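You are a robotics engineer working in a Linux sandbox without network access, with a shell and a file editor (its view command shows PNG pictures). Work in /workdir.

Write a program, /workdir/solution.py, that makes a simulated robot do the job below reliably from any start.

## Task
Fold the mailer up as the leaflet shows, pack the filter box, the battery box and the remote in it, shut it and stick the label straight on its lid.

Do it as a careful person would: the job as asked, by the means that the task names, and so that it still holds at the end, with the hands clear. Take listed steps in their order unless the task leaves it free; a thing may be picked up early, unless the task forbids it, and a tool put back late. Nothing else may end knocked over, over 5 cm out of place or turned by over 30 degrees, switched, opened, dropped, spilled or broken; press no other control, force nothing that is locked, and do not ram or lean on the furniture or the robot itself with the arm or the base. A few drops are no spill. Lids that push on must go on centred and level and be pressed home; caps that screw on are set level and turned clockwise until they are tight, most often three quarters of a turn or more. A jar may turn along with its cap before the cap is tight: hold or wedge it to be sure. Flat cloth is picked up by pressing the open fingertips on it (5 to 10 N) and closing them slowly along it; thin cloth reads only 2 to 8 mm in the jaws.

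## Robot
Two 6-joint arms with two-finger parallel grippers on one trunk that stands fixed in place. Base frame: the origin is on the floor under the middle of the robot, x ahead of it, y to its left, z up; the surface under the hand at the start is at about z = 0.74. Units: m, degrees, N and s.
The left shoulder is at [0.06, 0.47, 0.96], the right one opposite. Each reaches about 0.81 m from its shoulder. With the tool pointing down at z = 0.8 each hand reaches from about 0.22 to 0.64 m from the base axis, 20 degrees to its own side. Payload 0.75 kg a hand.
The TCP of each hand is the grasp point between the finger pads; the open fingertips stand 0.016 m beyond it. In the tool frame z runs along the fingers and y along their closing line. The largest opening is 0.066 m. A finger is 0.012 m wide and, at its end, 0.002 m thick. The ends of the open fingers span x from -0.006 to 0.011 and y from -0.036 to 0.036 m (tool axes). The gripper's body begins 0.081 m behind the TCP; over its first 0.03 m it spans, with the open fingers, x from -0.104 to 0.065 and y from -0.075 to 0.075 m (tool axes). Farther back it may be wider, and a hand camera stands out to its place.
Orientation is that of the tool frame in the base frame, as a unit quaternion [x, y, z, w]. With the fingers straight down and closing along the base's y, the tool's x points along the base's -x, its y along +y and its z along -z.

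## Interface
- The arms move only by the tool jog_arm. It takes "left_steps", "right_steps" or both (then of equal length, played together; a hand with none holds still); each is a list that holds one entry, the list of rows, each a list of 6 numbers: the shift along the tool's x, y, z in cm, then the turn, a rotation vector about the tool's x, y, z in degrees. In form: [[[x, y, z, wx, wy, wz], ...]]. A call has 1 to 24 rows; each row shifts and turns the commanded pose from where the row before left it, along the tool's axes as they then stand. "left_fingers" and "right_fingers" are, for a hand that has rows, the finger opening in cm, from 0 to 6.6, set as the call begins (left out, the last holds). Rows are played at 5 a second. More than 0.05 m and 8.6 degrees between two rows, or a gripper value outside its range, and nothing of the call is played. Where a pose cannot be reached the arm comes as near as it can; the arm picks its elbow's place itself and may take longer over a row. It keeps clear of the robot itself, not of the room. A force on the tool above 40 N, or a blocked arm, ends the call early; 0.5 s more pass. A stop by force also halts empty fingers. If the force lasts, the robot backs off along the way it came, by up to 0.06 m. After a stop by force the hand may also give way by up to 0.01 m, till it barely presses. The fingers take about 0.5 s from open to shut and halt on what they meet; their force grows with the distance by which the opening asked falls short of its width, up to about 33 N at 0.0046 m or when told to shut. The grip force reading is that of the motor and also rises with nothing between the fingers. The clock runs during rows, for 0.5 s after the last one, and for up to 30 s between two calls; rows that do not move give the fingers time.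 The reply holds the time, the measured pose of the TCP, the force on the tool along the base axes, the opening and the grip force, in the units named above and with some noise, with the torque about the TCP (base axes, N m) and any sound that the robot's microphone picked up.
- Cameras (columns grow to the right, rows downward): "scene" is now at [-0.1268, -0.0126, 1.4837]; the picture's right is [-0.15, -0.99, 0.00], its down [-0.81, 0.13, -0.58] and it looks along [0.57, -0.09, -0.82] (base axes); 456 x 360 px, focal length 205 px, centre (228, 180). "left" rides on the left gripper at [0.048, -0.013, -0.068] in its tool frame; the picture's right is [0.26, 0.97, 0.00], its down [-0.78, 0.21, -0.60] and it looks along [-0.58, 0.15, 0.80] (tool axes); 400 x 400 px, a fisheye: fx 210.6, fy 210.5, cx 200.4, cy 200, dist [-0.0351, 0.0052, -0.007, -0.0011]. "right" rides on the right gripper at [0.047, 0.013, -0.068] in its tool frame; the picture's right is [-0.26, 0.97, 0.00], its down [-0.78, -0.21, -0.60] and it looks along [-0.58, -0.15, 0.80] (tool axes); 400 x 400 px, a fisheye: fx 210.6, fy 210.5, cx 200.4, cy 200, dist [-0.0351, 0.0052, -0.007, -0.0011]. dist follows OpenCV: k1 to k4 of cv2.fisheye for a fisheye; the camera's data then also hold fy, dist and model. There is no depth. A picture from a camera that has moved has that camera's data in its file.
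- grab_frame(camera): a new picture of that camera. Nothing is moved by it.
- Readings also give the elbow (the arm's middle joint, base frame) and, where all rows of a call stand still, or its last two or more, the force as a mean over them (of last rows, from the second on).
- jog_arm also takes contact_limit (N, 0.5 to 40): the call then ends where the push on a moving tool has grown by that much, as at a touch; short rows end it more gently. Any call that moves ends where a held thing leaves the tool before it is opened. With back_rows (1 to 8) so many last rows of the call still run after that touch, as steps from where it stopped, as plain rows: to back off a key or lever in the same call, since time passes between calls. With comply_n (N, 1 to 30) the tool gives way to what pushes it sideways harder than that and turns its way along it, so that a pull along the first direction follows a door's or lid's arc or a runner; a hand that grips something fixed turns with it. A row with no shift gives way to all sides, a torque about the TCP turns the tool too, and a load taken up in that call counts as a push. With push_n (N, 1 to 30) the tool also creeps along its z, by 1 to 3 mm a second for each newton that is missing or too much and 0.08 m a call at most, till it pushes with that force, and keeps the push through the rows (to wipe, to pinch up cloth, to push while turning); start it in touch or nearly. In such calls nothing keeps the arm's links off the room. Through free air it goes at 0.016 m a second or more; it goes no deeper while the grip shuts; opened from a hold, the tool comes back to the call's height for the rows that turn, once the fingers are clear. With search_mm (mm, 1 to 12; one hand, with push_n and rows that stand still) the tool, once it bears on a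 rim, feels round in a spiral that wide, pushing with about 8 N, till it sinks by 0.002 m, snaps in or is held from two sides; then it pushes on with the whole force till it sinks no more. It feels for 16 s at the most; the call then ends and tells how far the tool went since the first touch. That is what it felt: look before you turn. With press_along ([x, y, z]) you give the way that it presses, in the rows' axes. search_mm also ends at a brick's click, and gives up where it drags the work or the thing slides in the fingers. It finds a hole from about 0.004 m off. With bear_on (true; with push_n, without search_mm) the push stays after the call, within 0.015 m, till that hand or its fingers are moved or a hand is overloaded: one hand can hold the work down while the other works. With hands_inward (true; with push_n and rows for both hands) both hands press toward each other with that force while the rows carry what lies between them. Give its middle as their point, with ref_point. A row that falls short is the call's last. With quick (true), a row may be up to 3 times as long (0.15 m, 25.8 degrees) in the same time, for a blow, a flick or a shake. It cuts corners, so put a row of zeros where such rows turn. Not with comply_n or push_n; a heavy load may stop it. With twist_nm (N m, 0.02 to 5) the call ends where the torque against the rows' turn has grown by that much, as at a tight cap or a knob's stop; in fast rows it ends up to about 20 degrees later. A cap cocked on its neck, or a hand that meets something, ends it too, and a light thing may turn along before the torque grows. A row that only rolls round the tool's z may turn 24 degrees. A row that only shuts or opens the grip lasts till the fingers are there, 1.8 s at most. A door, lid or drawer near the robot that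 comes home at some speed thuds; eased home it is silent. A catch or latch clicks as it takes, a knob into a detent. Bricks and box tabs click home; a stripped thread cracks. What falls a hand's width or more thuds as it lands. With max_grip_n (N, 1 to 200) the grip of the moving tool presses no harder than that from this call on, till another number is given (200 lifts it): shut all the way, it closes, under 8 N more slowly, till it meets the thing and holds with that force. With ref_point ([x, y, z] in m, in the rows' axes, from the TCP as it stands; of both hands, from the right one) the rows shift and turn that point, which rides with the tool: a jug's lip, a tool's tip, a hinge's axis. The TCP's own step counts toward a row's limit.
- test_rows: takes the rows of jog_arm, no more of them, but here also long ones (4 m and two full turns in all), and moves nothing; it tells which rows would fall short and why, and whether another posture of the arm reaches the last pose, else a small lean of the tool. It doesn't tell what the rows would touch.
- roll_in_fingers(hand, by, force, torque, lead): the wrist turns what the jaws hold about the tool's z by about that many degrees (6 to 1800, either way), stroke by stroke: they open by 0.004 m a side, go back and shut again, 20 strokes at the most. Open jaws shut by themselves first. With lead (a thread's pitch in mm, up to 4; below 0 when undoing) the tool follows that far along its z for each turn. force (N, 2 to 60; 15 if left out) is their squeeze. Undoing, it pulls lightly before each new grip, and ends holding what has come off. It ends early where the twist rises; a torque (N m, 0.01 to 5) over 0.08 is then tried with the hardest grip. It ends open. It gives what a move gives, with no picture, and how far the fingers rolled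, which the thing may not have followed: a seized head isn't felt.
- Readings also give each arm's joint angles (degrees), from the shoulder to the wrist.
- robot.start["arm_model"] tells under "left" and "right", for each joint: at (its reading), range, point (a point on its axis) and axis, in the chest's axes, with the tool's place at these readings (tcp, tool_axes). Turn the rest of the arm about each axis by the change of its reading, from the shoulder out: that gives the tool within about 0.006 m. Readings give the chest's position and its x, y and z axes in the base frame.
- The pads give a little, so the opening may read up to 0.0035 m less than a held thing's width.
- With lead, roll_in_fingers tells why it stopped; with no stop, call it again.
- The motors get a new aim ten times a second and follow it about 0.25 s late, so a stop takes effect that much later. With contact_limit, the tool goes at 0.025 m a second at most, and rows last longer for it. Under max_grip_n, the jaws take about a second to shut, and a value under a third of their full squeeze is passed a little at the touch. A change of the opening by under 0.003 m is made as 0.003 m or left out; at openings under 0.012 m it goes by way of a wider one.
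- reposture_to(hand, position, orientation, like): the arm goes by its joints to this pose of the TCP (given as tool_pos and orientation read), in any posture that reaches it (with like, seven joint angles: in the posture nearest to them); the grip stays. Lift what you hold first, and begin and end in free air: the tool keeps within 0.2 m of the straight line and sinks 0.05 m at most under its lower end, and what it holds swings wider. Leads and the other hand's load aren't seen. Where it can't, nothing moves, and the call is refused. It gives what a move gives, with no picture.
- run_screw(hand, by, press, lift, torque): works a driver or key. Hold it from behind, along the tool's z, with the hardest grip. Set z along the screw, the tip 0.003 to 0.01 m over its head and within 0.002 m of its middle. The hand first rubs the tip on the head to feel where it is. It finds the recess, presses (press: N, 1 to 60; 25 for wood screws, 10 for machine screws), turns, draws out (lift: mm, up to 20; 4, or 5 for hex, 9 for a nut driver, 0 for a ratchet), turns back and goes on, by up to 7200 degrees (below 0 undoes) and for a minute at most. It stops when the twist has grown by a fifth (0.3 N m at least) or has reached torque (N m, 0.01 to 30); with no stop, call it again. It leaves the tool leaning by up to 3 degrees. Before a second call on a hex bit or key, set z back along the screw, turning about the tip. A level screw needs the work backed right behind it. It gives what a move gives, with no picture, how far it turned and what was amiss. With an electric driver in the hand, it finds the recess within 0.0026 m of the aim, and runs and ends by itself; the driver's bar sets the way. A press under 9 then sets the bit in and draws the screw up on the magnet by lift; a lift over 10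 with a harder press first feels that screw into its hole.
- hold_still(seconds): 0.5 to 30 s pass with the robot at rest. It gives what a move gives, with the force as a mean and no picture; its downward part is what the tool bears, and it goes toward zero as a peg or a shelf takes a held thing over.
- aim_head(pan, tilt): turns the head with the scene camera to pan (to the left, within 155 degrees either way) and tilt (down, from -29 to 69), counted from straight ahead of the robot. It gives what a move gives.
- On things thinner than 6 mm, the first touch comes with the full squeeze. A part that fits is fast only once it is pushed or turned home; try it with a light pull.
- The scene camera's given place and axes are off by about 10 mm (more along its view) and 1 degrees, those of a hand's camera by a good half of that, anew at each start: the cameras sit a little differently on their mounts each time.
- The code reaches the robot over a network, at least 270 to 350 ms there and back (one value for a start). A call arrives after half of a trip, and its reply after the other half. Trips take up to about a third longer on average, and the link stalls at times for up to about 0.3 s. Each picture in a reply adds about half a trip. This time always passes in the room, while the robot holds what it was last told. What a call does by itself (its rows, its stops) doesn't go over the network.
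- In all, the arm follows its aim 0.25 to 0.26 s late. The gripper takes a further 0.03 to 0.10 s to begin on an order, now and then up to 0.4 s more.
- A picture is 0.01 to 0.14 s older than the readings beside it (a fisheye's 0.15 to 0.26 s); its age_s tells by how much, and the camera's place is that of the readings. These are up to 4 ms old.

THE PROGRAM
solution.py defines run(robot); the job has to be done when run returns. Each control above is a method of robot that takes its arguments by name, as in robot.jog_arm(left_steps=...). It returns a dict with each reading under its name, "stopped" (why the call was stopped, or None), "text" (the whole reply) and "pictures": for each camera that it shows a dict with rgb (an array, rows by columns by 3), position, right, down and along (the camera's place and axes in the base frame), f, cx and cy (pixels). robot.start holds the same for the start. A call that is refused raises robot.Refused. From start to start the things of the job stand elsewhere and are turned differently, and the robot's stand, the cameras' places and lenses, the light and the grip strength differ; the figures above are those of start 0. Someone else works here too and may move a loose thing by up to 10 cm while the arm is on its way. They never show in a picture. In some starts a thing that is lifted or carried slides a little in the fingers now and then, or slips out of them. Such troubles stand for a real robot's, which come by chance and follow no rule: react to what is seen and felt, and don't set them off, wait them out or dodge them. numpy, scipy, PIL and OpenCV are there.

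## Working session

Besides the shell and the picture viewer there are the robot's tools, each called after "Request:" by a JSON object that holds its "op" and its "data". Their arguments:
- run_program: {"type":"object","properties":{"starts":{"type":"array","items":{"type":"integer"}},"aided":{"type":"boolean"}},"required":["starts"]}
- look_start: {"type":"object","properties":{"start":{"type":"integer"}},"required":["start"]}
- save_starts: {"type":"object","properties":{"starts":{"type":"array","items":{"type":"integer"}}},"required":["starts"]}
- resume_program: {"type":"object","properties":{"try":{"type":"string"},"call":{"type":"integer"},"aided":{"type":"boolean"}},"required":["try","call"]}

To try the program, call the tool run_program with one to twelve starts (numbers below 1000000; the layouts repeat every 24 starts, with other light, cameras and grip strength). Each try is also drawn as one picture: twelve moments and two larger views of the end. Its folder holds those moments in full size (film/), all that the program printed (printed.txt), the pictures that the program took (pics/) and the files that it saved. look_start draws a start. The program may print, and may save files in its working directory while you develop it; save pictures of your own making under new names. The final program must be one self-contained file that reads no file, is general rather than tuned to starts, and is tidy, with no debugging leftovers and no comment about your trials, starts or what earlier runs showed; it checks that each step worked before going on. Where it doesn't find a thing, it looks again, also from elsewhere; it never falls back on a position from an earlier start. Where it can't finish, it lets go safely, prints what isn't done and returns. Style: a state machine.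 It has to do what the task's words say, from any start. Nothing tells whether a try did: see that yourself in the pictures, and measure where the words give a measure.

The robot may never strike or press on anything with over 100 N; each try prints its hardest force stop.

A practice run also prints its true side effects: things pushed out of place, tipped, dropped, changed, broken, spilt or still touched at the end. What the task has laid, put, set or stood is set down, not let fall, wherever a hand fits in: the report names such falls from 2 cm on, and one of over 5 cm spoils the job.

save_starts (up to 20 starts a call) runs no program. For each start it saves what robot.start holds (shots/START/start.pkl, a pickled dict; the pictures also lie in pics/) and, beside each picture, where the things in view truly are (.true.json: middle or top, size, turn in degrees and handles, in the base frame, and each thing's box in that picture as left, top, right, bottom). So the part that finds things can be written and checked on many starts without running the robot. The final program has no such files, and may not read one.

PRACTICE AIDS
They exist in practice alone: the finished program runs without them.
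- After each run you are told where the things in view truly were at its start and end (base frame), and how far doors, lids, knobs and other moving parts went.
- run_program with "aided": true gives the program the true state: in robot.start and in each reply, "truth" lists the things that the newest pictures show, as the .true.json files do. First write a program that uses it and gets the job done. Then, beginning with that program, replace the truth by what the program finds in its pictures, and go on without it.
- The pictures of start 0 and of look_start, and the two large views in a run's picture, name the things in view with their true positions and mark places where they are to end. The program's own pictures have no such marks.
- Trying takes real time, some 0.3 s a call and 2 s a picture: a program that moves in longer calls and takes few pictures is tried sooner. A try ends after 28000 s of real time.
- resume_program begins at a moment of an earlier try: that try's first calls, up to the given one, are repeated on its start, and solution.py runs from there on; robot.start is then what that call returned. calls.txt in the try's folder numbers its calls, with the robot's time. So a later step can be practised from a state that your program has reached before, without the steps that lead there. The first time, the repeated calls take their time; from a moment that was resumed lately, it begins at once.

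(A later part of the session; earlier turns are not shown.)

```bash
cd /workdir; cat src/3_mailer.py src/4_vision.py
```

```text
# ---------------------------------------------------------------------------------------------
# The mailer
# ---------------------------------------------------------------------------------------------
# The mailer's frame lies in the middle of its base, half way through the card, with x toward
# the lid and y to the left. A panel's angle is 0 when it lies flat and grows as it folds in.

HALF_CARD = 1.5
BASE_Z = TABLE_Z + HALF_CARD
WALL_X, WALL_Y = 51.5, 88.2

Panel = namedtuple("Panel", "parent hinge outward outline")


def cut_panels():
    """The panels of the flat blank, parents first, each with its outline anticlockwise."""
    def across(parent, x, direction, half):
        outline = [(u, -v) for u, v in half] + half[::-1]
        return Panel(parent, np.array([x, 0, 0]), np.array([direction, 0, 0]), np.array(outline))

    panels = {
        "base": across(None, 0, 1, [(-WALL_X, WALL_Y), (WALL_X, WALL_Y)]),
        "front": across("base", -WALL_X, -1, [(-114, 85), (-WALL_X, 85)]),
        "back": across("base", WALL_X, 1, [(WALL_X, 85), (114.3, 85)]),
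        "lid": across("back", 114.3, 1, [(114.3, 77.3), (213.8, 77.3)]),
        "tuck": across("lid", 213.8, 1,
                       [(213.8, 71.7), (251.5, 71.7), (263.8, 66.2), (270.2, 53.7)]),
    }
    ear = [(55, 85), (57, 132), (96.4, 132), (110.7, 107), (112, 85)]
    wing = [(117, 77.3), (119.8, 90.8), (127.3, 103.2), (142.1, 117.9), (159.8, 130.2),
            (188.6, 130.2), (207, 77.3)]
    for side, s in SIDE.items():
        for name, parent, corners in (
                ("front ear", "front", [(-x, y) for x, y in ear[::-1]]),
                ("back ear", "back", ear),
                ("outer", "base", [(-52.7, WALL_Y), (-52.7, 151.3), (52.7, 151.3), (52.7, WALL_Y)]),
                ("top", f"{side} outer", [(-48.8, 151.3), (-48.8, 158.1), (48.8, 158.1), (48.8, 151.3)]),
                ("inner", f"{side} top", [(-48.5, 158.1), (-45.5, 219), (45.5, 219), (48.5, 158.1)]),
                ("wing", "lid", wing)):
            outline = (np.array(corners) * (1, s))[::-s]
            panels[f"{side} {name}"] = Panel(parent, np.array([0, outline[0, 1], 0]),
                                             np.array([0, s, 0]), outline)
    return panels


PANELS = cut_panels()
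HINGES = list(PANELS)[1:]


def sides_of(outline):
    """The start, end and outward normal of each side of an anticlockwise outline."""
    ends = np.roll(outline, -1, axis=0)
    return outline, ends, unit(ends - outline)[:, ::-1] * (1, -1)


def depth_inside(outline, points):
    """How far inside a convex outline the points lie."""
    starts, _, normals = sides_of(outline)
    return (dot(starts, normals) - points[:, :2] @ normals.T).min(axis=1)


def along_outline(outline, spacing):
    """Points along a level outline, and the outward normal at each."""
    points, normals = [], []
    for start, end, normal in zip(*sides_of(outline)):
        count = max(int(norm(end - start) / spacing), 1)
        points += [(*(start + (end - start) * (i + 0.5) / count), 0) for i in range(count)]
        normals += [(*normal, 0)] * count
    return np.array(points), np.array(normals)


class Rim:
    """Points along the edges of all panels of the flat blank."""

    def __init__(self):
        points, normals = zip(*(along_outline(panel.outline, 5) for panel in PANELS.values()))
        self.panel = np.repeat(np.arange(len(PANELS)), [len(part) for part in points])
        self.points, self.outward = np.vstack(points), np.vstack(normals)
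        beyond = self.points + 0.5 * self.outward
        self.creased = np.any([depth_inside(p.outline, beyond) > 0 for p in PANELS.values()], axis=0)
        self.fluted = ~self.creased & (abs(self.outward[:, 0]) > 0.5)

    def placed(self, frames, vectors, shifted=False):
        """Vectors or points of the flat blank, each taken along with its panel."""
        frames = np.array(list(frames.values()))[self.panel]
        return np.einsum("nij,nj->ni", frames[:, :3, :3], vectors) + shifted * frames[:, :3, 3]


RIM = Rim()


def fold(pose, angles):
    """For each panel, the transform that takes it from the flat blank to its place."""
    frames = {"base": pose}
    for name in HINGES:
        panel, angle = PANELS[name], angles.get(name, 0)
        turn = ry(-angle * panel.outward[0]) if panel.outward[0] else rx(angle * panel.outward[1])
        turn[:3, 3] = panel.hinge - turn[:3, :3] @ panel.hinge
        frames[name] = frames[panel.parent] @ turn
    return frames


def distance_to_card(frames, origin, rays):
    """How far each ray goes until it meets a panel; infinite if it meets none."""
    nearest = np.full(len(rays), np.inf)
    for name, frame in frames.items():
        start, ways = (origin - frame[:3, 3]) @ frame[:3, :3], rays @ frame[:3, :3]
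        distance = -start[2] / (ways[:, 2] + 1e-12)
        inside = depth_inside(PANELS[name].outline, start + distance[:, None] * ways) >= 0
        nearest = np.where(inside & (distance > 0), np.minimum(nearest, distance), nearest)
    return nearest


# ---------------------------------------------------------------------------------------------
# Seeing
# ---------------------------------------------------------------------------------------------

CELL = 5.0
MAP_X, MAP_Y = np.arange(50, 800, CELL), np.arange(-700, 700, CELL)


def tealness(rgb):
    return (rgb[..., 1] - rgb[..., 0]) / (rgb[..., 1] + rgb[..., 0] + 20)


def blueness(rgb):
    return (rgb[..., 2] - rgb[..., 1]) / (rgb[..., 2] + rgb[..., 1] + 20)


def looks_like_card(rgb):
    """1 for the mailer's teal, -1 for any other colour, 0 where it is too dark to tell."""
    teal = tealness(rgb) > 0.21
    return 1.0 * teal - (~teal & (rgb[..., 1] > 80))


def card_edge(inside, outside):
    """Whether an edge leads from teal card to something other than a dark part of the robot."""
    return ((tealness(inside) > 0.2) & (tealness(outside) < tealness(inside) - 0.08)
            & (tealness(outside) < 0.23)
            & ((outside[..., 1] > 60) | (tealness(outside) < -0.03)))


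def finger_edge(inside, outside):
    return outside[..., 1] > 1.15 * inside[..., 1] + 8


class View:
    """A picture, with what the robot read of itself when it was taken."""

    def __init__(self, name, picture, arms):
        self.name = name
        axes = np.column_stack([picture[axis] for axis in ("right", "down", "along")])
        self.given = motion(np.r_[1000 * np.array(picture["position"]),
                                  np.degrees(Rotation.from_matrix(axes).as_rotvec())])
        self.camera = self.given
        self.focal = np.array([picture["f"], picture.get("fy", picture["f"])])
        self.centre = np.array([picture["cx"], picture["cy"]]) - 0.5
        self.angles = np.linspace(0, 1.4, 300)
        self.radii = np.tan(self.angles)
        if "dist" in picture:
            self.radii = self.angles * np.polyval([*picture["dist"][::-1], 1], self.angles ** 2)
        self.rgb = cv2.GaussianBlur(np.asarray(picture["rgb"], np.float32), (0, 0), 0.7)
        self.joints = {hand: arms.joints(hand) for hand in HANDS}
        self.gaps = {hand: arms.gap(hand) for hand in HANDS}
        self.clear = np.ones(self.rgb.shape[:2], np.float32)

    def project(self, points, camera=None):
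        camera = self.camera if camera is None else camera
        local = (points - camera[:3, 3]) @ camera[:3, :3]
        aside = norm(local[..., :2], axis=-1) + 1e-9
        radius = np.interp(np.arctan2(aside, local[..., 2]), self.angles, self.radii, right=9)
        return local[..., :2] * (radius / aside)[..., None] * self.focal + self.centre

    def rays(self, pixels):
        flat = (pixels - self.centre) / self.focal
        angle = np.interp(norm(flat, axis=-1), self.radii, self.angles)[..., None]
        return np.concatenate([unit(flat) * np.sin(angle), np.cos(angle)], -1) @ self.camera[:3, :3].T

    def scaled(self, reach):
        """A reach in pixels, shortened for the scene camera, in which things look small."""
        return reach if self.name in HANDS else 2 + reach // 6

    def pixel_grid(self, spacing):
        height, width = self.clear.shape
        start = (spacing - 1) / 2
        return np.stack(np.meshgrid(np.arange(start, width, spacing),
                                    np.arange(start, height, spacing)), -1)

    @staticmethod
    def sample(image, pixels):
        if not pixels.size:
            return np.zeros(pixels.shape[:-1] + image.shape[2:])
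        places = pixels.reshape(len(pixels), -1, 2).astype(np.float32)
        values = cv2.remap(image, places, None, cv2.INTER_LINEAR)
        return values.reshape(pixels.shape[:-1] + image.shape[2:])

    def colour(self, pixels):
        return self.sample(self.rgb, pixels)

    def sees(self, pixels):
        return self.sample(self.clear, pixels) > 0.9

    def mask_hands(self, offsets):
        """Mark the pixels that the lens or a hand may hide."""
        pixels = self.pixel_grid(4)
        rays = self.rays(pixels)
        clear = rays @ self.camera[:3, 2] > cos(60)
        for hand in HANDS:
            pose = chain(hand, self.joints[hand] + offsets[hand])[0]
            origin, ways = apply(inv(pose), self.camera[:3, 3]), rays @ pose[:3, :3]
            parts = hand_parts(round(self.gaps[hand]))
            for hull in parts[:2] if hand == self.name else parts:
                normals, heights = hull.equations[:, :3], hull.equations[:, 3]
                rates = ways @ normals.T + 1e-9
                crossings = -(normals @ origin + heights - 1) / rates
                entry = np.where(rates < 0, crossings, 0).max(-1)
                clear &= entry > np.where(rates > 0, crossings, np.inf).min(-1)
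        self.clear = cv2.resize(clear.astype(np.float32), self.clear.shape[::-1])

    def find_edges(self, points, along, outward, reach, accept):
        """Seek the nearest edge of the accepted kind across the outline at each of its points.

        Returns which points found one, where, and the outline's normal in the picture.
        """
        pixels = self.project(points)
        normals = unit(self.project(points + 0.1 * along) - pixels)[:, ::-1] * (1, -1)
        normals *= np.sign(dot(normals, self.project(points + 0.1 * outward) - pixels))[:, None]
        steps = np.arange(-reach - 2, reach + 2.1, 0.5)
        profiles = self.colour(pixels[:, None] + normals[:, None] * steps[:, None])
        inside, outside = profiles[:, :-8], profiles[:, 8:]
        change = norm(profiles[:, 5:-1] - profiles[:, 1:-5], axis=-1)
        before, peak, after = change[:, :-2], change[:, 1:-1], change[:, 2:]
        edges = (peak >= before) & (peak > after) & (peak > 12) & accept(inside, outside)
        places = steps[4:-4] + 0.25 * (after - before) / np.maximum(2 * peak - before - after, 1e-6)
        best = np.where(edges, abs(places), np.inf).argmin(axis=1)
        targets = pixels + normals * places[np.arange(len(points)), best][:, None]
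        found = edges.any(axis=1) & self.sees(pixels) & self.sees(targets)
        return found, targets[found], normals[found]


def refine(guess, prior, doubt, match, reaches):
    """Fit parameters to edges in pictures, seeking the edges within ever shorter reaches.

    `match(x, reach)` pairs a model with edges and returns a function that gives their misfit in
    pixels. The result is the parameters, their remaining doubt and the last misfits.
    """
    x = np.array(guess, float)
    firmness = 1 / np.square(doubt)
    for reach in reaches:
        misfit = match(x, reach)
        errors = misfit(x)
        slopes = np.column_stack([(misfit(x + 0.01 * nudge) - errors) / 0.01
                                  for nudge in np.eye(len(x))])
        scale = max(reach / 4, 0.6)
        step = np.zeros(len(x))
        for _ in range(8):
            weights = 0.25 / (scale ** 2 + (errors + slopes @ step) ** 2)
            normal = slopes.T @ (weights[:, None] * slopes) + np.diag(firmness)
            step = np.linalg.solve(normal, firmness * (prior - x) - slopes.T @ (weights * errors))
        x += step
    return x, np.sqrt(np.diag(inv(normal))), misfit(x)


def from_above(views, feature, z):
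    """Maps over the table of a colour feature at a height, one a view, 0 where it is unseen."""
    points = np.stack(np.broadcast_arrays(MAP_X[:, None], MAP_Y[None, :], z), -1)
    pixels = [view.project(points) for view in views]
    return np.array([feature(view.colour(p)) * view.sees(p) for view, p in zip(views, pixels)])


def search_table(views, marks, yaws):
    """The place on the table where a model's points best show their colours, and how well.

    `marks` holds pairs of a colour feature and the points, at their true heights, that have it.
    """
    layers = []
    for feature, points in marks:
        levels = np.round(points[:, 2] / 20)
        for level in np.unique(levels):
            layer = points[levels == level]
            seen = from_above(views, feature, layer[:, 2].mean()).mean(axis=0)
            layers.append((seen.astype(np.float32) / len(points) / len(marks), layer))
    best_score, best_pose = -np.inf, None
    for yaw in yaws:
        scores = 0
        for seen, points in layers:
            cells = np.round(apply(rz(yaw), points)[:, :2] / CELL).astype(int)
            size = abs(cells).max()
            kernel = np.zeros((2 * size + 1, 2 * size + 1), np.float32)
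            np.add.at(kernel, tuple((cells + size).T), 1)
            scores = scores + cv2.filter2D(seen, -1, kernel, borderType=cv2.BORDER_CONSTANT)
        i, j = np.unravel_index(scores.argmax(), scores.shape)
        if scores[i, j] > best_score:
            best_score, best_pose = scores[i, j], at(MAP_X[i], MAP_Y[j]) @ rz(yaw)
    return best_pose, best_score


def match_card(view, frames, reach):
    """Pair the mailer's outline in a view, and its brown cut edges, with edges in the picture.

    Returns a function of the rim's points and the camera's pose that gives the misfits.
    """
    origin = view.camera[:3, 3]
    points = RIM.placed(frames, RIM.points, True)
    outward = RIM.placed(frames, RIM.outward)
    normals = RIM.placed(frames, np.tile((0, 0, 1), (len(points), 1)))
    along = np.cross(normals, outward)
    rays, distances = unit(points - origin), norm(points - origin, axis=1)
    aside = np.cross(along, rays)
    aside = unit(aside) * np.sign(dot(aside, outward))[:, None]
    half_width = HALF_CARD * np.where(RIM.creased, 1, abs(dot(normals, aside)))
    brown = RIM.fluted & (dot(outward, rays) < 0)
    shifts = aside * np.where(brown, -half_width, half_width)[:, None]
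    unhidden = distance_to_card(frames, origin, rays) > distances - 2
    beside = unit(points + aside * (4 + distances / 100)[:, None] - origin)
    outermost = np.isinf(distance_to_card(frames, origin, beside))
    usable = unhidden & (outermost | (brown & (half_width > distances / 200)))
    chosen = np.flatnonzero(usable & (abs(dot(aside, outward)) > 0.15))
    found, targets, across = view.find_edges((points + shifts)[chosen], along[chosen], aside[chosen],
                                             reach, card_edge)
    chosen = chosen[found]
    return lambda rim, camera: dot(view.project((rim + shifts)[chosen], camera) - targets, across)


def finger_outline(gap):
    """Points along the outline of the fingers as their camera sees it, and its direction there."""
    points, along = [], []
    for s in (1, -1):
        corners = np.array([(-20.5, 4.2, -47.2), (-4.2, -0.25, -1.2), (5.2, -0.25, -1.2),
                            (5.2, 2.15, -1.2), (11.7, 15.1, -32.2)])
        corners = (corners + (0, gap / 2, 0)) * (1, s, 1)
        for first, count in ((0, 10), (1, 4), (3, 10)):
            points += list(np.linspace(corners[first], corners[first + 1], count + 2)[1:-1])
            along += [s * unit(corners[first + 1] - corners[first])] * count
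    return np.array(points), np.array(along)


def finger_contrast(view, hand_pose, shifts):
    """How well the fingers' outline parts dark from light, for each shift of the camera."""
    points, along = finger_outline(view.gaps[view.name])
    seen = inv(view.camera) @ hand_pose
    points = apply(seen, points) - shifts[:, None]
    outward = 1.5 * unit(np.cross(along @ seen[:3, :3].T, points))
    inside, outside = (view.colour(view.project(points + s * outward, np.eye(4)))[..., 1]
                       for s in (-1, 1))
    return np.clip(outside - inside, -40, 40).mean(axis=1)


def match_fingers(view, hand_pose, reach):
    """Pair the outline of a camera's own open fingers with edges in its picture."""
    points, along = finger_outline(view.gaps[view.name])
    placed, along = apply(hand_pose, points), along @ hand_pose[:3, :3].T
    outward = unit(np.cross(along, placed - view.camera[:3, 3]))
    found, targets, across = view.find_edges(placed, along, outward, reach, finger_edge)
    points = points[found]
    return lambda pose, camera: dot(view.project(apply(pose, points), camera) - targets, across)


class Eyes:
    """Takes pictures, and knows how the cameras truly sit on their mounts."""

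    CAMERAS = ("scene", *HANDS)

    def __init__(self, arms):
        self.arms = arms
        self.mount = {name: np.zeros(6) for name in self.CAMERAS}

    def hand_pose(self, view):
        return chain(view.name, view.joints[view.name] + self.arms.offset[view.name])[0]

    def camera(self, view):
        camera = view.given @ motion(self.mount[view.name])
        if view.name in HANDS:
            camera = self.hand_pose(view) @ inv(chain(view.name, view.joints[view.name])[0]) @ camera
        return camera

    def locate(self, view):
        view.camera = self.camera(view)
        view.mask_hands(self.arms.offset)
        return view

    def take(self, *names):
        replies = [self.arms.call("grab_frame", camera=name) for name in names]
        return [self.locate(View(name, reply["pictures"][name], self.arms))
                for name, reply in zip(names, replies)]

    def find_mount(self, hand, views):
        """Find where a hand's camera sits from how it sees the open fingers."""
        def match(x, reach):
            self.mount[hand] = x
            for view in views:
                view.camera, view.clear = self.camera(view), np.ones_like(view.clear)
            matches = [match_fingers(view, self.hand_pose(view), reach) for view in views]

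            def misfit(trial):
                self.mount[hand] = trial
                return np.concatenate([fit(self.hand_pose(view), self.camera(view))
                                       for view, fit in zip(views, matches)])
            return misfit

        match(np.zeros(6), 2)
        shifts = grid(range(-14, 15, 2), range(-14, 15, 2), range(-24, 25, 3))
        contrast = sum(finger_contrast(view, self.hand_pose(view), shifts) for view in views)
        self.mount[hand], _, misfits = refine(np.r_[shifts[contrast.argmax()], 0, 0, 0], 0,
                                              [5, 5, 8, 0.02, 0.02, 0.02], match, (6, 4, 3, 2))
        require((abs(misfits) < 1).sum() > 20 * len(views), f"the {hand} fingers were not made out")
        return match(self.mount[hand], 2)

    def calibrate(self, views, box):
        """Find the joints' offsets, the cameras' mounts and the flat blank's place all at once."""
        fingers = {hand: self.find_mount(hand, [view for view in views if view.name == hand])
                   for hand in HANDS}
        found = box.pose

        def adopt(x):
            self.mount = dict(zip(self.CAMERAS, x[:18].reshape(3, 6)))
            self.arms.offset = dict(zip(HANDS, x[18:30].reshape(2, 6)))
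            box.pose = found @ at(x[30], x[31]) @ rz(x[32])

        def match(x, reach):
            adopt(x)
            matches = [match_card(self.locate(view), box.frames(), reach) for view in views]

            def misfit(trial):
                adopt(trial)
                rim = apply(box.pose, RIM.points)
                return np.concatenate([fit(rim, self.camera(view)) for view, fit in zip(views, matches)]
                                      + [0.5 * fingers[hand](self.mount[hand]) for hand in HANDS])
            return misfit

        guess = np.r_[np.zeros(6), self.mount[LEFT], self.mount[RIGHT], np.zeros(15)]
        doubt = ([10, 10, 15, 1, 1, 1] + [5, 5, 8, 0.4, 0.4, 0.4] * 2
                 + [0.8, 0.3, 0.3, 3, 2, 1.5] * 2 + [20, 20, 5])
        x, _, misfits = refine(guess, 0, doubt, match, (30, 30, 20, 12, 8, 5, 3, 2))
        adopt(x)
        require((abs(misfits) < 1).sum() > 80 * len(views), "the cameras could not be calibrated")


class Box:
    """What is known of the mailer: its pose, its panels' angles and how doubtful these are."""

    def __init__(self):
        self.pose = at(z=BASE_Z)
        self.angle = dict.fromkeys(HINGES, 0.0)
        self.doubt = dict.fromkeys(HINGES, 0.3)

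    def frames(self):
        return fold(self.pose, self.angle)

    def expect(self, name, angle, doubt=10):
        self.angle[name], self.doubt[name] = angle, doubt

    def surface(self, pose):
        """Points spread over the panels, a little inside their edges."""
        return RIM.placed(fold(pose, self.angle), RIM.points - 6 * RIM.outward, True)[::2]

    def search(self, views):
        """Seek the mailer, folded as it is thought to be, all over the table."""
        marks = [(looks_like_card, self.surface(at(z=BASE_Z)))]
        self.pose = search_table(views, marks, range(-180, 180, 3))[0] @ at(z=BASE_Z)

    def agreement(self, views):
        """The share of the mailer's visible points that have its colour in the pictures."""
        points = self.surface(self.pose)
        votes = np.concatenate([looks_like_card(view.colour(pixels)) * view.sees(pixels)
                                for view in views for pixels in [view.project(points)]])
        return (votes > 0).sum() / (abs(votes).sum() + 3)

    def scan(self, views, name, candidates):
        """Give a panel the angle at which the mailer's outline best fills its colour."""
        seen = []
        for view in views:
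            pixels = view.pixel_grid(5 if view.name in HANDS else 3).reshape(-1, 2)
            rays, origin = view.rays(pixels), view.camera[:3, 3]
            votes = looks_like_card(view.colour(pixels)) * view.sees(pixels)
            near = (norm(np.cross(rays, self.pose[:3, 3] - origin), axis=1) < 280) & (votes != 0)
            seen.append((origin, rays[near], votes[near]))

        def score(angle):
            frames = fold(self.pose, {**self.angle, name: angle})
            filled = sum(votes @ np.isfinite(distance_to_card(frames, origin, rays))
                         for origin, rays, votes in seen)
            return filled - 0.1 * abs(angle - self.angle[name])

        self.expect(name, max([self.angle[name], *candidates], key=score))

    def fit(self, views, lifted=False):
        """Fit the pose and the panels' angles to the edges in the pictures."""
        start = self.pose if lifted else at(*self.pose[:2, 3], BASE_Z) @ rz(heading(self.pose))

        def frames(x):
            return fold(start @ motion(x[:6]), dict(zip(HINGES, x[6:])))

        def match(x, reach):
            matches = [match_card(view, frames(x), view.scaled(reach)) for view in views]

            def misfit(trial):
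                rim = RIM.placed(frames(trial), RIM.points, True)
                return np.concatenate([fit(rim, view.camera) for view, fit in zip(views, matches)])
            return misfit

        prior = np.r_[np.zeros(6), [self.angle[name] for name in HINGES]]
        doubt = ([8, 8, 8, 5, 5, 5] if lifted else [8, 8, 0.2, 0.1, 0.1, 4]) + list(self.doubt.values())
        x, left, _ = refine(prior, prior, doubt, match, (20, 14, 8, 5, 3, 2))
        self.pose = start @ motion(x[:6])
        self.angle = dict(zip(HINGES, x[6:]))
        self.doubt = dict(zip(HINGES, np.minimum(doubt[6:], np.hypot(left[6:], 3))))
```

```bash
cd /workdir; cat src/5_things.py src/6_bench.py src/7_job.py
```

```text
class Room:
    """How far each place on the table lies from the things that stand round the blank."""

    def __init__(self, views, box):
        beside = apply(box.pose, (RIM.points + 10 * RIM.outward)[~RIM.creased])
        sightings = 0
        for view in views:
            pixels = view.project(beside)
            table = np.median(view.colour(pixels[view.sees(pixels)]), axis=0)

            def bare(rgb):
                unlike = np.hypot(tealness(rgb) - tealness(table), blueness(rgb) - blueness(table))
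                return ((unlike < 0.045) & (rgb[..., 1] > 0.6 * table[1])) | (tealness(rgb) > 0.15)
            sightings = sightings + from_above([view], bare, TABLE_Z)[0]
        free = cv2.medianBlur((sightings > 0).astype(np.uint8), 3)
        self.distance = CELL * (cv2.distanceTransform(free, cv2.DIST_L2, 5)
                                - cv2.distanceTransform(1 - free, cv2.DIST_L2, 5))

    def clearance(self, pose, angles):
        """The room that the mailer's side panels would have at a pose."""
        rim = RIM.placed(fold(np.eye(4), angles), RIM.points, True)
        cells = (apply(pose, rim[abs(rim[:, 1]) > 80])[:, :2] - (MAP_X[0], MAP_Y[0])) / CELL
        return View.sample(self.distance, cells[:, ::-1]).min()

    def place(self, x, y, angles):
        """A pose for the mailer near the wished place, facing the robot and clear of other things."""
        def cost(shift):
            clearance = self.clearance(at(x + shift[0], y + shift[1], BASE_Z), angles)
            return 5 * abs(shift[0]) + abs(shift[1]) + 12 * max(12 - clearance, 0)

        shift = min(grid((-10, 0, 10), range(-160, 41, 4)), key=cost)
        return at(x + shift[0], y + shift[1], BASE_Z)


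def looks_yellow(rgb):
    return (blueness(rgb) < -0.15) & (tealness(rgb) > 0.45 * blueness(rgb))


def looks_orange(rgb):
    return (tealness(rgb) < -0.13) & (tealness(rgb) < 0.45 * blueness(rgb))


def looks_dark(rgb):
    return (rgb.max(-1) < 95) & (tealness(rgb) < 0.15)


def looks_white(rgb):
    return (rgb[..., 1] > 115) & (abs(tealness(rgb) + blueness(rgb)) < 0.085)


class Block:
    """A thing of one colour with the shape of a brick. Its pose lies in the middle of its top."""

    def __init__(self, name, size, top, looks_right):
        self.name, self.size, self.top, self.looks_right = name, np.array(size), top, looks_right
        self.outline = np.array([(-1, -1), (1, -1), (1, 1), (-1, 1)]) * self.size[:2] / 2
        self.rim, self.outward = along_outline(self.outline, 4)
        self.inside = self.rim - 4 * self.outward
        self.around = self.rim + 14 * self.outward
        self.pose = None

    def search(self, views):
        """Seek the thing all over the table."""
        marks = [(self.looks_right, self.inside + (0, 0, self.top)),
                 (lambda rgb: -1.0 * self.looks_right(rgb), self.around + (0, 0, self.top))]
        self.pose = search_table(views, marks, range(-90, 90, 10))[0] @ at(z=self.top)

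    def match(self, view, pose, reach):
        """Pair the thing's outline in a view with the edges of its colour."""
        facing = dot(self.outward, apply(inv(pose), view.camera[:3, 3]) - self.rim) > 0
        points = self.rim - np.outer(facing, (0, 0, self.size[2]))
        outward = self.outward @ pose[:3, :3].T
        found, targets, across = view.find_edges(
            apply(pose, points), np.cross(pose[:3, 2], outward), outward, reach,
            lambda inside, outside: self.looks_right(inside) & ~self.looks_right(outside))
        return lambda trial: dot(view.project(apply(trial, points[found])) - targets, across)

    def fit(self, views, height_doubt=4.0):
        """Fit the pose to the edges in the pictures, and tell whether the thing is there."""
        start = self.pose

        def pose(x):
            return start @ at(*x[:3]) @ rz(x[3])

        def match(x, reach):
            matches = [self.match(view, pose(x), view.scaled(reach)) for view in views]
            return lambda trial: np.concatenate([fit(pose(trial)) for fit in matches])

        x, _, misfits = refine(np.zeros(4), 0, [10, 10, height_doubt, 10], match, (20, 14, 8, 5, 3, 2))
        self.pose = pose(x)
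        return (abs(misfits) < 1).sum() > 0.5 * len(self.rim) and self.agreement(views) > 0.6

    def agreement(self, views):
        """The share of the top that has its colour, in the picture that shows it best."""
        points = apply(self.pose, self.inside)
        return max((self.looks_right(view.colour(pixels)) & view.sees(pixels)).mean()
                   for view in views for pixels in [view.project(points)])


# ---------------------------------------------------------------------------------------------
# Working on the mailer
# ---------------------------------------------------------------------------------------------

def grip_on(panel, hand):
    """The pose, on the flat blank, of a hand that holds the front wall or the lid."""
    s = SIDE[hand]
    if panel == "front":
        return at(-87, 35 * s) @ ry(-90) @ tool(-90 * s, 24, 180)
    return at(174, 48 * s) @ ry(90) @ tool(-90 * s, 75)


class Bench:
    """The moves that the steps share. They take poses in the mailer's frame."""

    def __init__(self, robot):
        self.arms = Arms(robot)
        self.eyes = Eyes(self.arms)
        self.box = Box()
        self.room = None
        self.way_out = dict.fromkeys(HANDS, 0)
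        self.holding = dict.fromkeys(HANDS)

    def placed(self, route):
        return [waypoint._replace(pose=self.box.pose @ waypoint.pose)
                if isinstance(waypoint, Waypoint) else self.box.pose @ waypoint for waypoint in route]

    def trace(self, hand, *route, step=10, **options):
        self.arms.move(hand, *self.placed(route), step=step, **options)

    def trace_together(self, routes, step=10):
        self.arms.move_together({hand: self.placed(route) for hand, route in routes.items()}, step)

    def aim(self, hand):
        return inv(self.box.pose) @ self.arms.aim[hand].pose

    def home(self, hand):
        """A point beside the mailer where a hand can turn freely."""
        return np.array([340, np.clip(self.box.pose[1, 3], -50, 30) + 220 * SIDE[hand], 930])

    def look(self, *unsure):
        """Look where the mailer is now. Unsure panels may be far off their expected angles."""
        views = self.eyes.take(*Eyes.CAMERAS)
        for name in unsure:
            self.box.scan(views, name, self.box.angle[name] + np.arange(-90, 41, 6))
        self.box.fit(views)
        require(self.box.agreement(views) > 0.78, "the mailer is not where it was")
        return views

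    def approach(self, hand, target, distance, gap, wrist_up=None):
        """Come to a pose along the fingers, taking a last look on the way."""
        near = target @ at(z=-distance)
        self.arms.swing(hand, moved_to(self.box.pose @ target, self.home(hand)), wrist_up, gap=gap)
        self.trace(hand, near, step=25)
        self.look()
        self.way_out[hand] = distance
        self.trace(hand, near, target)

    def withdraw(self, hand, gap=None):
        """Let go, back off along the fingers and go home."""
        here = self.arms.aim[hand].pose
        self.arms.move(hand, here, here, here @ at(z=-self.way_out[hand]), step=12, gap=gap,
                       max_grip_n=200)
        self.way_out[hand], self.holding[hand] = 0, None
        self.arms.move(hand, moved_to(here, self.home(hand)), step=25)

    def watch(self, hand):
        """From home, bring the hand's camera to where it overlooks the mailer."""
        s = SIDE[hand]
        x, y = np.clip(self.box.pose[:2, 3], (360, -130), (400, 60))
        self.arms.swing(hand, at(x + 30, y + 215 * s, 930) @ tool(-105 * s, 50), gap=OPEN)

    def pinch(self, hand, name):
        require(1 < self.arms.fingers(hand, 0) < 8, f"the {hand} hand missed the {name}")

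    def press(self, hand, target, force, distance=40):
        """Hold the mailer down with the shut fingers."""
        self.approach(hand, at(z=10) @ target, distance, 0)
        self.trace(hand, target, pressing(target, force), step=4)

    def hold(self, hand, panel):
        """Take the mailer by the front wall or by the lid, and set that side upright."""
        def grip():
            return fold(np.eye(4), self.box.angle)[panel] @ grip_on(panel, hand)

        if self.holding[hand] == panel:
            return
        if self.holding[hand]:
            self.withdraw(hand, 30)
        self.approach(hand, grip(), *((70, 45) if panel == "front" else (95, 40)))
        self.pinch(hand, panel)
        self.holding[hand] = panel
        wall = "front" if panel == "front" else "back"
        self.box.expect(wall, 91, 3)
        self.trace(hand, pressing(grip(), 3), step=4)
        self.look()

    def slide(self, hand, pose):
        """Slide the held mailer to another place."""
        grip = self.aim(hand)
        self.trace(hand, at(z=4) @ grip)
        self.box.pose = pose
        self.trace(hand, at(z=4) @ grip, pressing(grip, 3))
        self.look()

    def tip_up(self, holder, lift, roll):
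        """Lift the held mailer, its far side most. Returns the holder's pose that sets it down."""
        grip = self.aim(holder)
        tilt = at(z=lift) @ about((*grip[:2, 3], 0), rx(-roll * SIDE[holder]))
        self.trace(holder, tilt @ grip)
        return grip

    def sweep(self, hand, name, place, turn, radius, depth, gap, give=0, distance=40, squeeze=0):
        """Fold a flap of a held wall right over with one finger, and pinch its crease.

        Returns the route along which the opened fingers leave the crease.
        """
        panel = PANELS[name]

        def beside_hinge(out, up):
            point = panel.hinge + abs(panel.outward[[1, 0, 2]]) * place + panel.outward * out + (0, 0, up)
            return at(*apply(fold(np.eye(4), self.box.angle)[panel.parent], point)) @ turn

        def pushing(angle):
            return beside_hinge(radius * cos(angle) + 5 * sin(angle),
                                radius * sin(angle) - 6 * cos(angle) - gap / 2 - 1
                                + give * np.clip(angle / 20, 0, 1))

        start = min(int(self.box.angle[name]), 0) - 25
        self.approach(hand, pushing(start), distance, gap)
        self.trace(hand, *map(pushing, np.linspace(start, 90, 12)))
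        self.trace(hand, beside_hinge(-depth, 4), step=6)
        self.trace(hand, *[beside_hinge(-depth, 1 + squeeze / 2)] * 4, gap=squeeze)
        self.arms.wait(4)
        return [beside_hinge(-depth, 4)] * 2 + [beside_hinge(25, 4)]


class Job(Bench):
    """The steps of the job."""

    def calibrate(self):
        """Look at the flat blank from many sides, to learn the arms and the cameras."""
        views = self.eyes.take(*Eyes.CAMERAS)
        for hand in HANDS:
            self.watch(hand)
        views += self.eyes.take(*Eyes.CAMERAS)
        for hand, s in SIDE.items():
            for x, y, z, azimuth, tilt, roll in (
                    (380, 150, 880, 0, 18, 90), (430, 110, 860, -90, 70, 0), (400, 60, 830, -90, 45, 0),
                    (380, 50, 830, -90, 40, -90), (360, 30, 840, -90, 24, -180),
                    (380, 70, 830, 0, -15, -90)):
                self.arms.swing(hand, at(x, s * y - 20, z) @ tool(s * azimuth, tilt, s * roll))
                views += self.eyes.take(hand)
            self.watch(hand)
        self.box.search(views)
        self.eyes.calibrate(views, self.box)
        self.room = Room(views, self.box)

    def square_blank(self):
        """Drag the blank with a finger of each hand until it lies square before the robot."""
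        goal = self.room.place(400, -20, {})
        spots = grid(range(-90, 200, 15), range(-60, 61, 15))
        spots = np.vstack([spots, grid((-25, 0, 25), (-120, -105, 105, 120))])
        spots = np.column_stack([spots, np.full(len(spots), 2)])
        touch = {}
        for hand, s in SIDE.items():
            cost = sum(norm(apply(pose, spots) - (390, pose[1, 3] + 120 * s, BASE_Z), axis=1) ** 2
                       for pose in (self.box.pose, goal))
            touch[hand] = (at(*spots[cost.argmin()]) @ rz(-heading(self.box.pose) / 2)
                           @ tool(-70 * s, 20, -90 * s))
            self.arms.swing(hand, self.box.pose @ at(z=70) @ touch[hand], gap=OPEN)
        self.look()
        above = {hand: [at(z=70) @ touch[hand]] for hand in HANDS}
        for hand in HANDS:
            self.trace(hand, *above[hand], at(z=10) @ touch[hand], gap=0)
            self.way_out[hand] = 70
        down = {hand: [pressing(touch[hand], 6)] for hand in HANDS}
        self.trace_together({hand: [touch[hand]] + down[hand] for hand in HANDS}, step=4)
        self.box.pose = goal
        self.trace_together(down, step=5)
        self.trace_together({hand: [touch[hand]] + above[hand] for hand in HANDS})
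        for hand in HANDS:
            self.way_out[hand] = 0
            self.watch(hand)
        self.look()

    def lift_front_wall(self):
        """Crack the front crease: one fingertip stands on the base, the other lifts the edge."""
        y = np.clip(-90 - self.box.pose[1, 3], -72, -35)
        presser = at(-20, y + 135, 2.5) @ tool(-90, 45, -90)

        def at_edge(shift, z):
            return at(-114 + shift, y, z) @ tool(0, 6, 90) @ at(y=OPEN / 2)

        def pivoted(angle, z=HALF_CARD):
            return at(-48, y, z) @ tool(0, 3 - angle, 90) @ at(y=-OPEN / 2)

        self.approach(LEFT, at(z=25) @ presser, 30, 0)
        self.approach(RIGHT, at_edge(-5, 6), 30, OPEN)
        self.trace(RIGHT, at_edge(-5, -HALF_CARD), pressing(at_edge(-5, -HALF_CARD), 2),
                   pressing(at_edge(4, -HALF_CARD), 2, 4), step=2)
        pushed = (inv(self.box.pose) @ self.arms.pose(RIGHT) - at_edge(0, 0))[0, 3]
        self.box.pose = self.box.pose @ at(pushed)
        self.trace(RIGHT, pressing(pivoted(0), 3, 2), pressing(pivoted(0), 22, 4))
        self.trace(LEFT, at(z=5) @ presser, presser, pressing(presser, 12), step=4)
        require(self.arms.fingers(RIGHT, 0, force=15) > 55, "the fingers missed the front edge")
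        self.trace(RIGHT, *[pressing(pivoted(angle), 22, 5) for angle in range(3, 49, 3)])
        self.trace(RIGHT, pivoted(48), pivoted(48, 20), pivoted(10, 60), gap=OPEN, max_grip_n=200)
        self.trace(LEFT, presser, at(z=40) @ presser)
        self.box.expect("front", 18)
        self.look("front")
        for hand in HANDS:
            self.withdraw(hand)

    def fold_front_wall(self):
        """Push the lifted front wall up and far over, so that it springs back to upright."""
        y = 50
        presser = at(32, y - 12, 2.5) @ tool(-90, 45, -90)
        turn = tool(78, 40, 90)

        def behind(angle, radius, offset):
            return at(*apply(at(-WALL_X, y) @ ry(angle), (-radius, 0, -offset))) @ turn

        def over(angle):
            return behind(angle, 45, 2.5 + 4 * sin(angle))

        self.press(LEFT, presser, 14, 60)
        self.approach(RIGHT, at(-124, y, 30) @ turn, 60, 0)
        self.trace(RIGHT, at(-122, y, 4) @ turn)
        angles = range(17, 96, 6)
        self.trace_together({
            LEFT: [pressing(presser, 14, -3) for _ in angles],
            RIGHT: [pressing(at(-3, 0, -15) @ behind(angle, 62, 0), 0, 5 * cos(angle))
                    for angle in angles]}, step=5)
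        self.trace(RIGHT, *map(over, range(105, 156, 10)), step=6)
        self.arms.wait(8)
        self.trace(RIGHT, *map(over, range(150, 49, -10)), at(-100, y - 15, 100) @ turn)
        for hand in HANDS:
            self.withdraw(hand)
            self.watch(hand)
        self.box.expect("front", 84)
        for side in SIDE:
            self.box.expect(f"{side} front ear", -4)
        self.look("front")

    def fold_back_wall(self):
        """Take the back wall by its left ear and turn it far over, so that it stays upright."""
        turn = tool(-115, 90, -90)

        def on_ear(angle):
            angles = {"back": angle, "left back ear": np.interp(angle, (20, 80, 115, 141), (45, 0, 0, -25))}
            return fold(np.eye(4), angles)["left back ear"] @ at(88, 100) @ turn

        def scooping(y):
            return at(88, y, 38) @ rx(45) @ turn

        self.hold(RIGHT, "front")
        place = self.room.place(360, 0, self.box.angle)
        self.slide(RIGHT, place @ rz(5 - place[1, 3] / 12))
        down = self.tip_up(RIGHT, 24, 6)
        self.arms.swing(LEFT, moved_to(self.box.pose @ scooping(0), self.home(LEFT)), True, gap=OPEN)
        self.trace(LEFT, scooping(165) @ at(z=-30), step=25)
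        self.way_out[LEFT] = 70
        self.trace(LEFT, scooping(165), scooping(96))
        self.pinch(LEFT, "back ear")
        self.trace_together({LEFT: [on_ear(10)], RIGHT: [down]})
        self.trace(LEFT, *map(on_ear, range(15, 91, 5)))
        self.withdraw(RIGHT, 30)
        self.watch(RIGHT)
        self.trace(LEFT, *map(on_ear, range(96, 145, 4)))
        self.arms.wait(8)
        self.trace(LEFT, *map(on_ear, range(136, 83, -4)))
        self.withdraw(LEFT, 30)
        self.watch(LEFT)
        self.box.expect("front", 86, 4)
        self.box.expect("back", 80)
        self.box.expect("left back ear", 15)
        self.look("back")

    def fold_ear(self, side, wall):
        name, s = f"{side} {wall} ear", SIDE[side]
        if wall == "front":
            out = self.sweep(side, name, -72, tool(-90 * s, 48), 30, 20, 33, distance=60)
        else:
            out = self.sweep(side, name, 78, tool(-90 * s, 62), 30, 13, 33)
        self.trace(side, *out, gap=33)
        self.withdraw(side)
        self.box.expect(name, 100)
        self.look(name)

    def raise_side(self, side):
        """Get a finger under a side of the blank, raise its outer wall and bend the rest inward."""
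        s, holder = SIDE[side], OTHER[side]
        turn = tool(-72 * s, 46)

        def finger(y, z):
            return at(-20, s * y, z) @ turn

        def raising(angle):
            return finger(WALL_Y + 112 * cos(angle) + 3 * sin(angle), 112 * sin(angle) - 3 * cos(angle))

        def bending(angle):
            return finger(WALL_Y - 49 * sin(angle) + 3 * cos(angle), 63 + 49 * cos(angle) + 3 * sin(angle))

        self.approach(side, finger(240, 90), 30, 0)
        down = self.tip_up(holder, 40, 12)
        self.trace(side, finger(230, 62), finger(198, 62))
        self.trace_together({side: [raising(34)] * 2, holder: [down, pressing(down, 8)]})
        self.trace(side, *map(raising, range(40, 91, 5)), *map(bending, range(10, 101, 10)))
        self.arms.wait(4)
        self.way_out[side] = 70
        self.withdraw(side)
        self.trace(holder, pressing(down, 3))
        for name, angle in (("outer", 50), ("top", 55), ("inner", 3)):
            self.box.expect(f"{side} {name}", angle)
        self.look(f"{side} outer")

    def roll_side(self, side):
        """Roll the inner wall down over the ears, and pinch it to the outer wall till it clicks."""
        s = SIDE[side]

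        def inner_finger(y, z, gap=OPEN):
            return at(0, s * (y + gap / 2), z) @ tool(0, 18, 180)

        self.approach(side, inner_finger(125, 110), 50, OPEN)
        clicks = self.arms.clicks
        self.trace(side, *[inner_finger(y, z) for y, z in ((110, 105), (70, 100), (50, 85), (40, 78), (38, 65))])
        for angle in range(10, 91, 10):
            radius = np.interp(angle, (0, 30, 90), (43, 42, 53))
            y = 81.4 - radius * cos(angle) - HALF_CARD * sin(angle)
            gap = np.interp(angle, (30, 60, 90), (102, 96, 90.2)) - y
            self.trace(side, inner_finger(y, 63 - radius * sin(angle) + 2 * cos(angle), gap), gap=gap)
        self.arms.fingers(side, 0)
        self.arms.wait(1)
        self.way_out[side] = 80
        self.withdraw(side, 30)
        require(self.arms.clicks > clicks, f"the {side} wall did not click home")
        for name, angle in (("outer", 90), ("top", 81), ("inner", 99), ("front ear", 90), ("back ear", 90)):
            self.box.expect(f"{side} {name}", angle, 1)
        self.look()

    def fold_side(self, side):
        holder = OTHER[side]
        steady = "lid" if side == LEFT else "front"
        self.hold(holder, steady)
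        self.slide(holder, self.room.place(365, 30 - 40 * SIDE[side], self.box.angle))
        self.fold_ear(side, "back")
        self.hold(holder, "front")
        self.fold_ear(side, "front")
        self.raise_side(side)
        self.slide(holder, self.room.place(365, 30 - 20 * SIDE[side], self.box.angle))
        self.hold(holder, steady)
        self.roll_side(side)
        self.withdraw(holder, 30)
```

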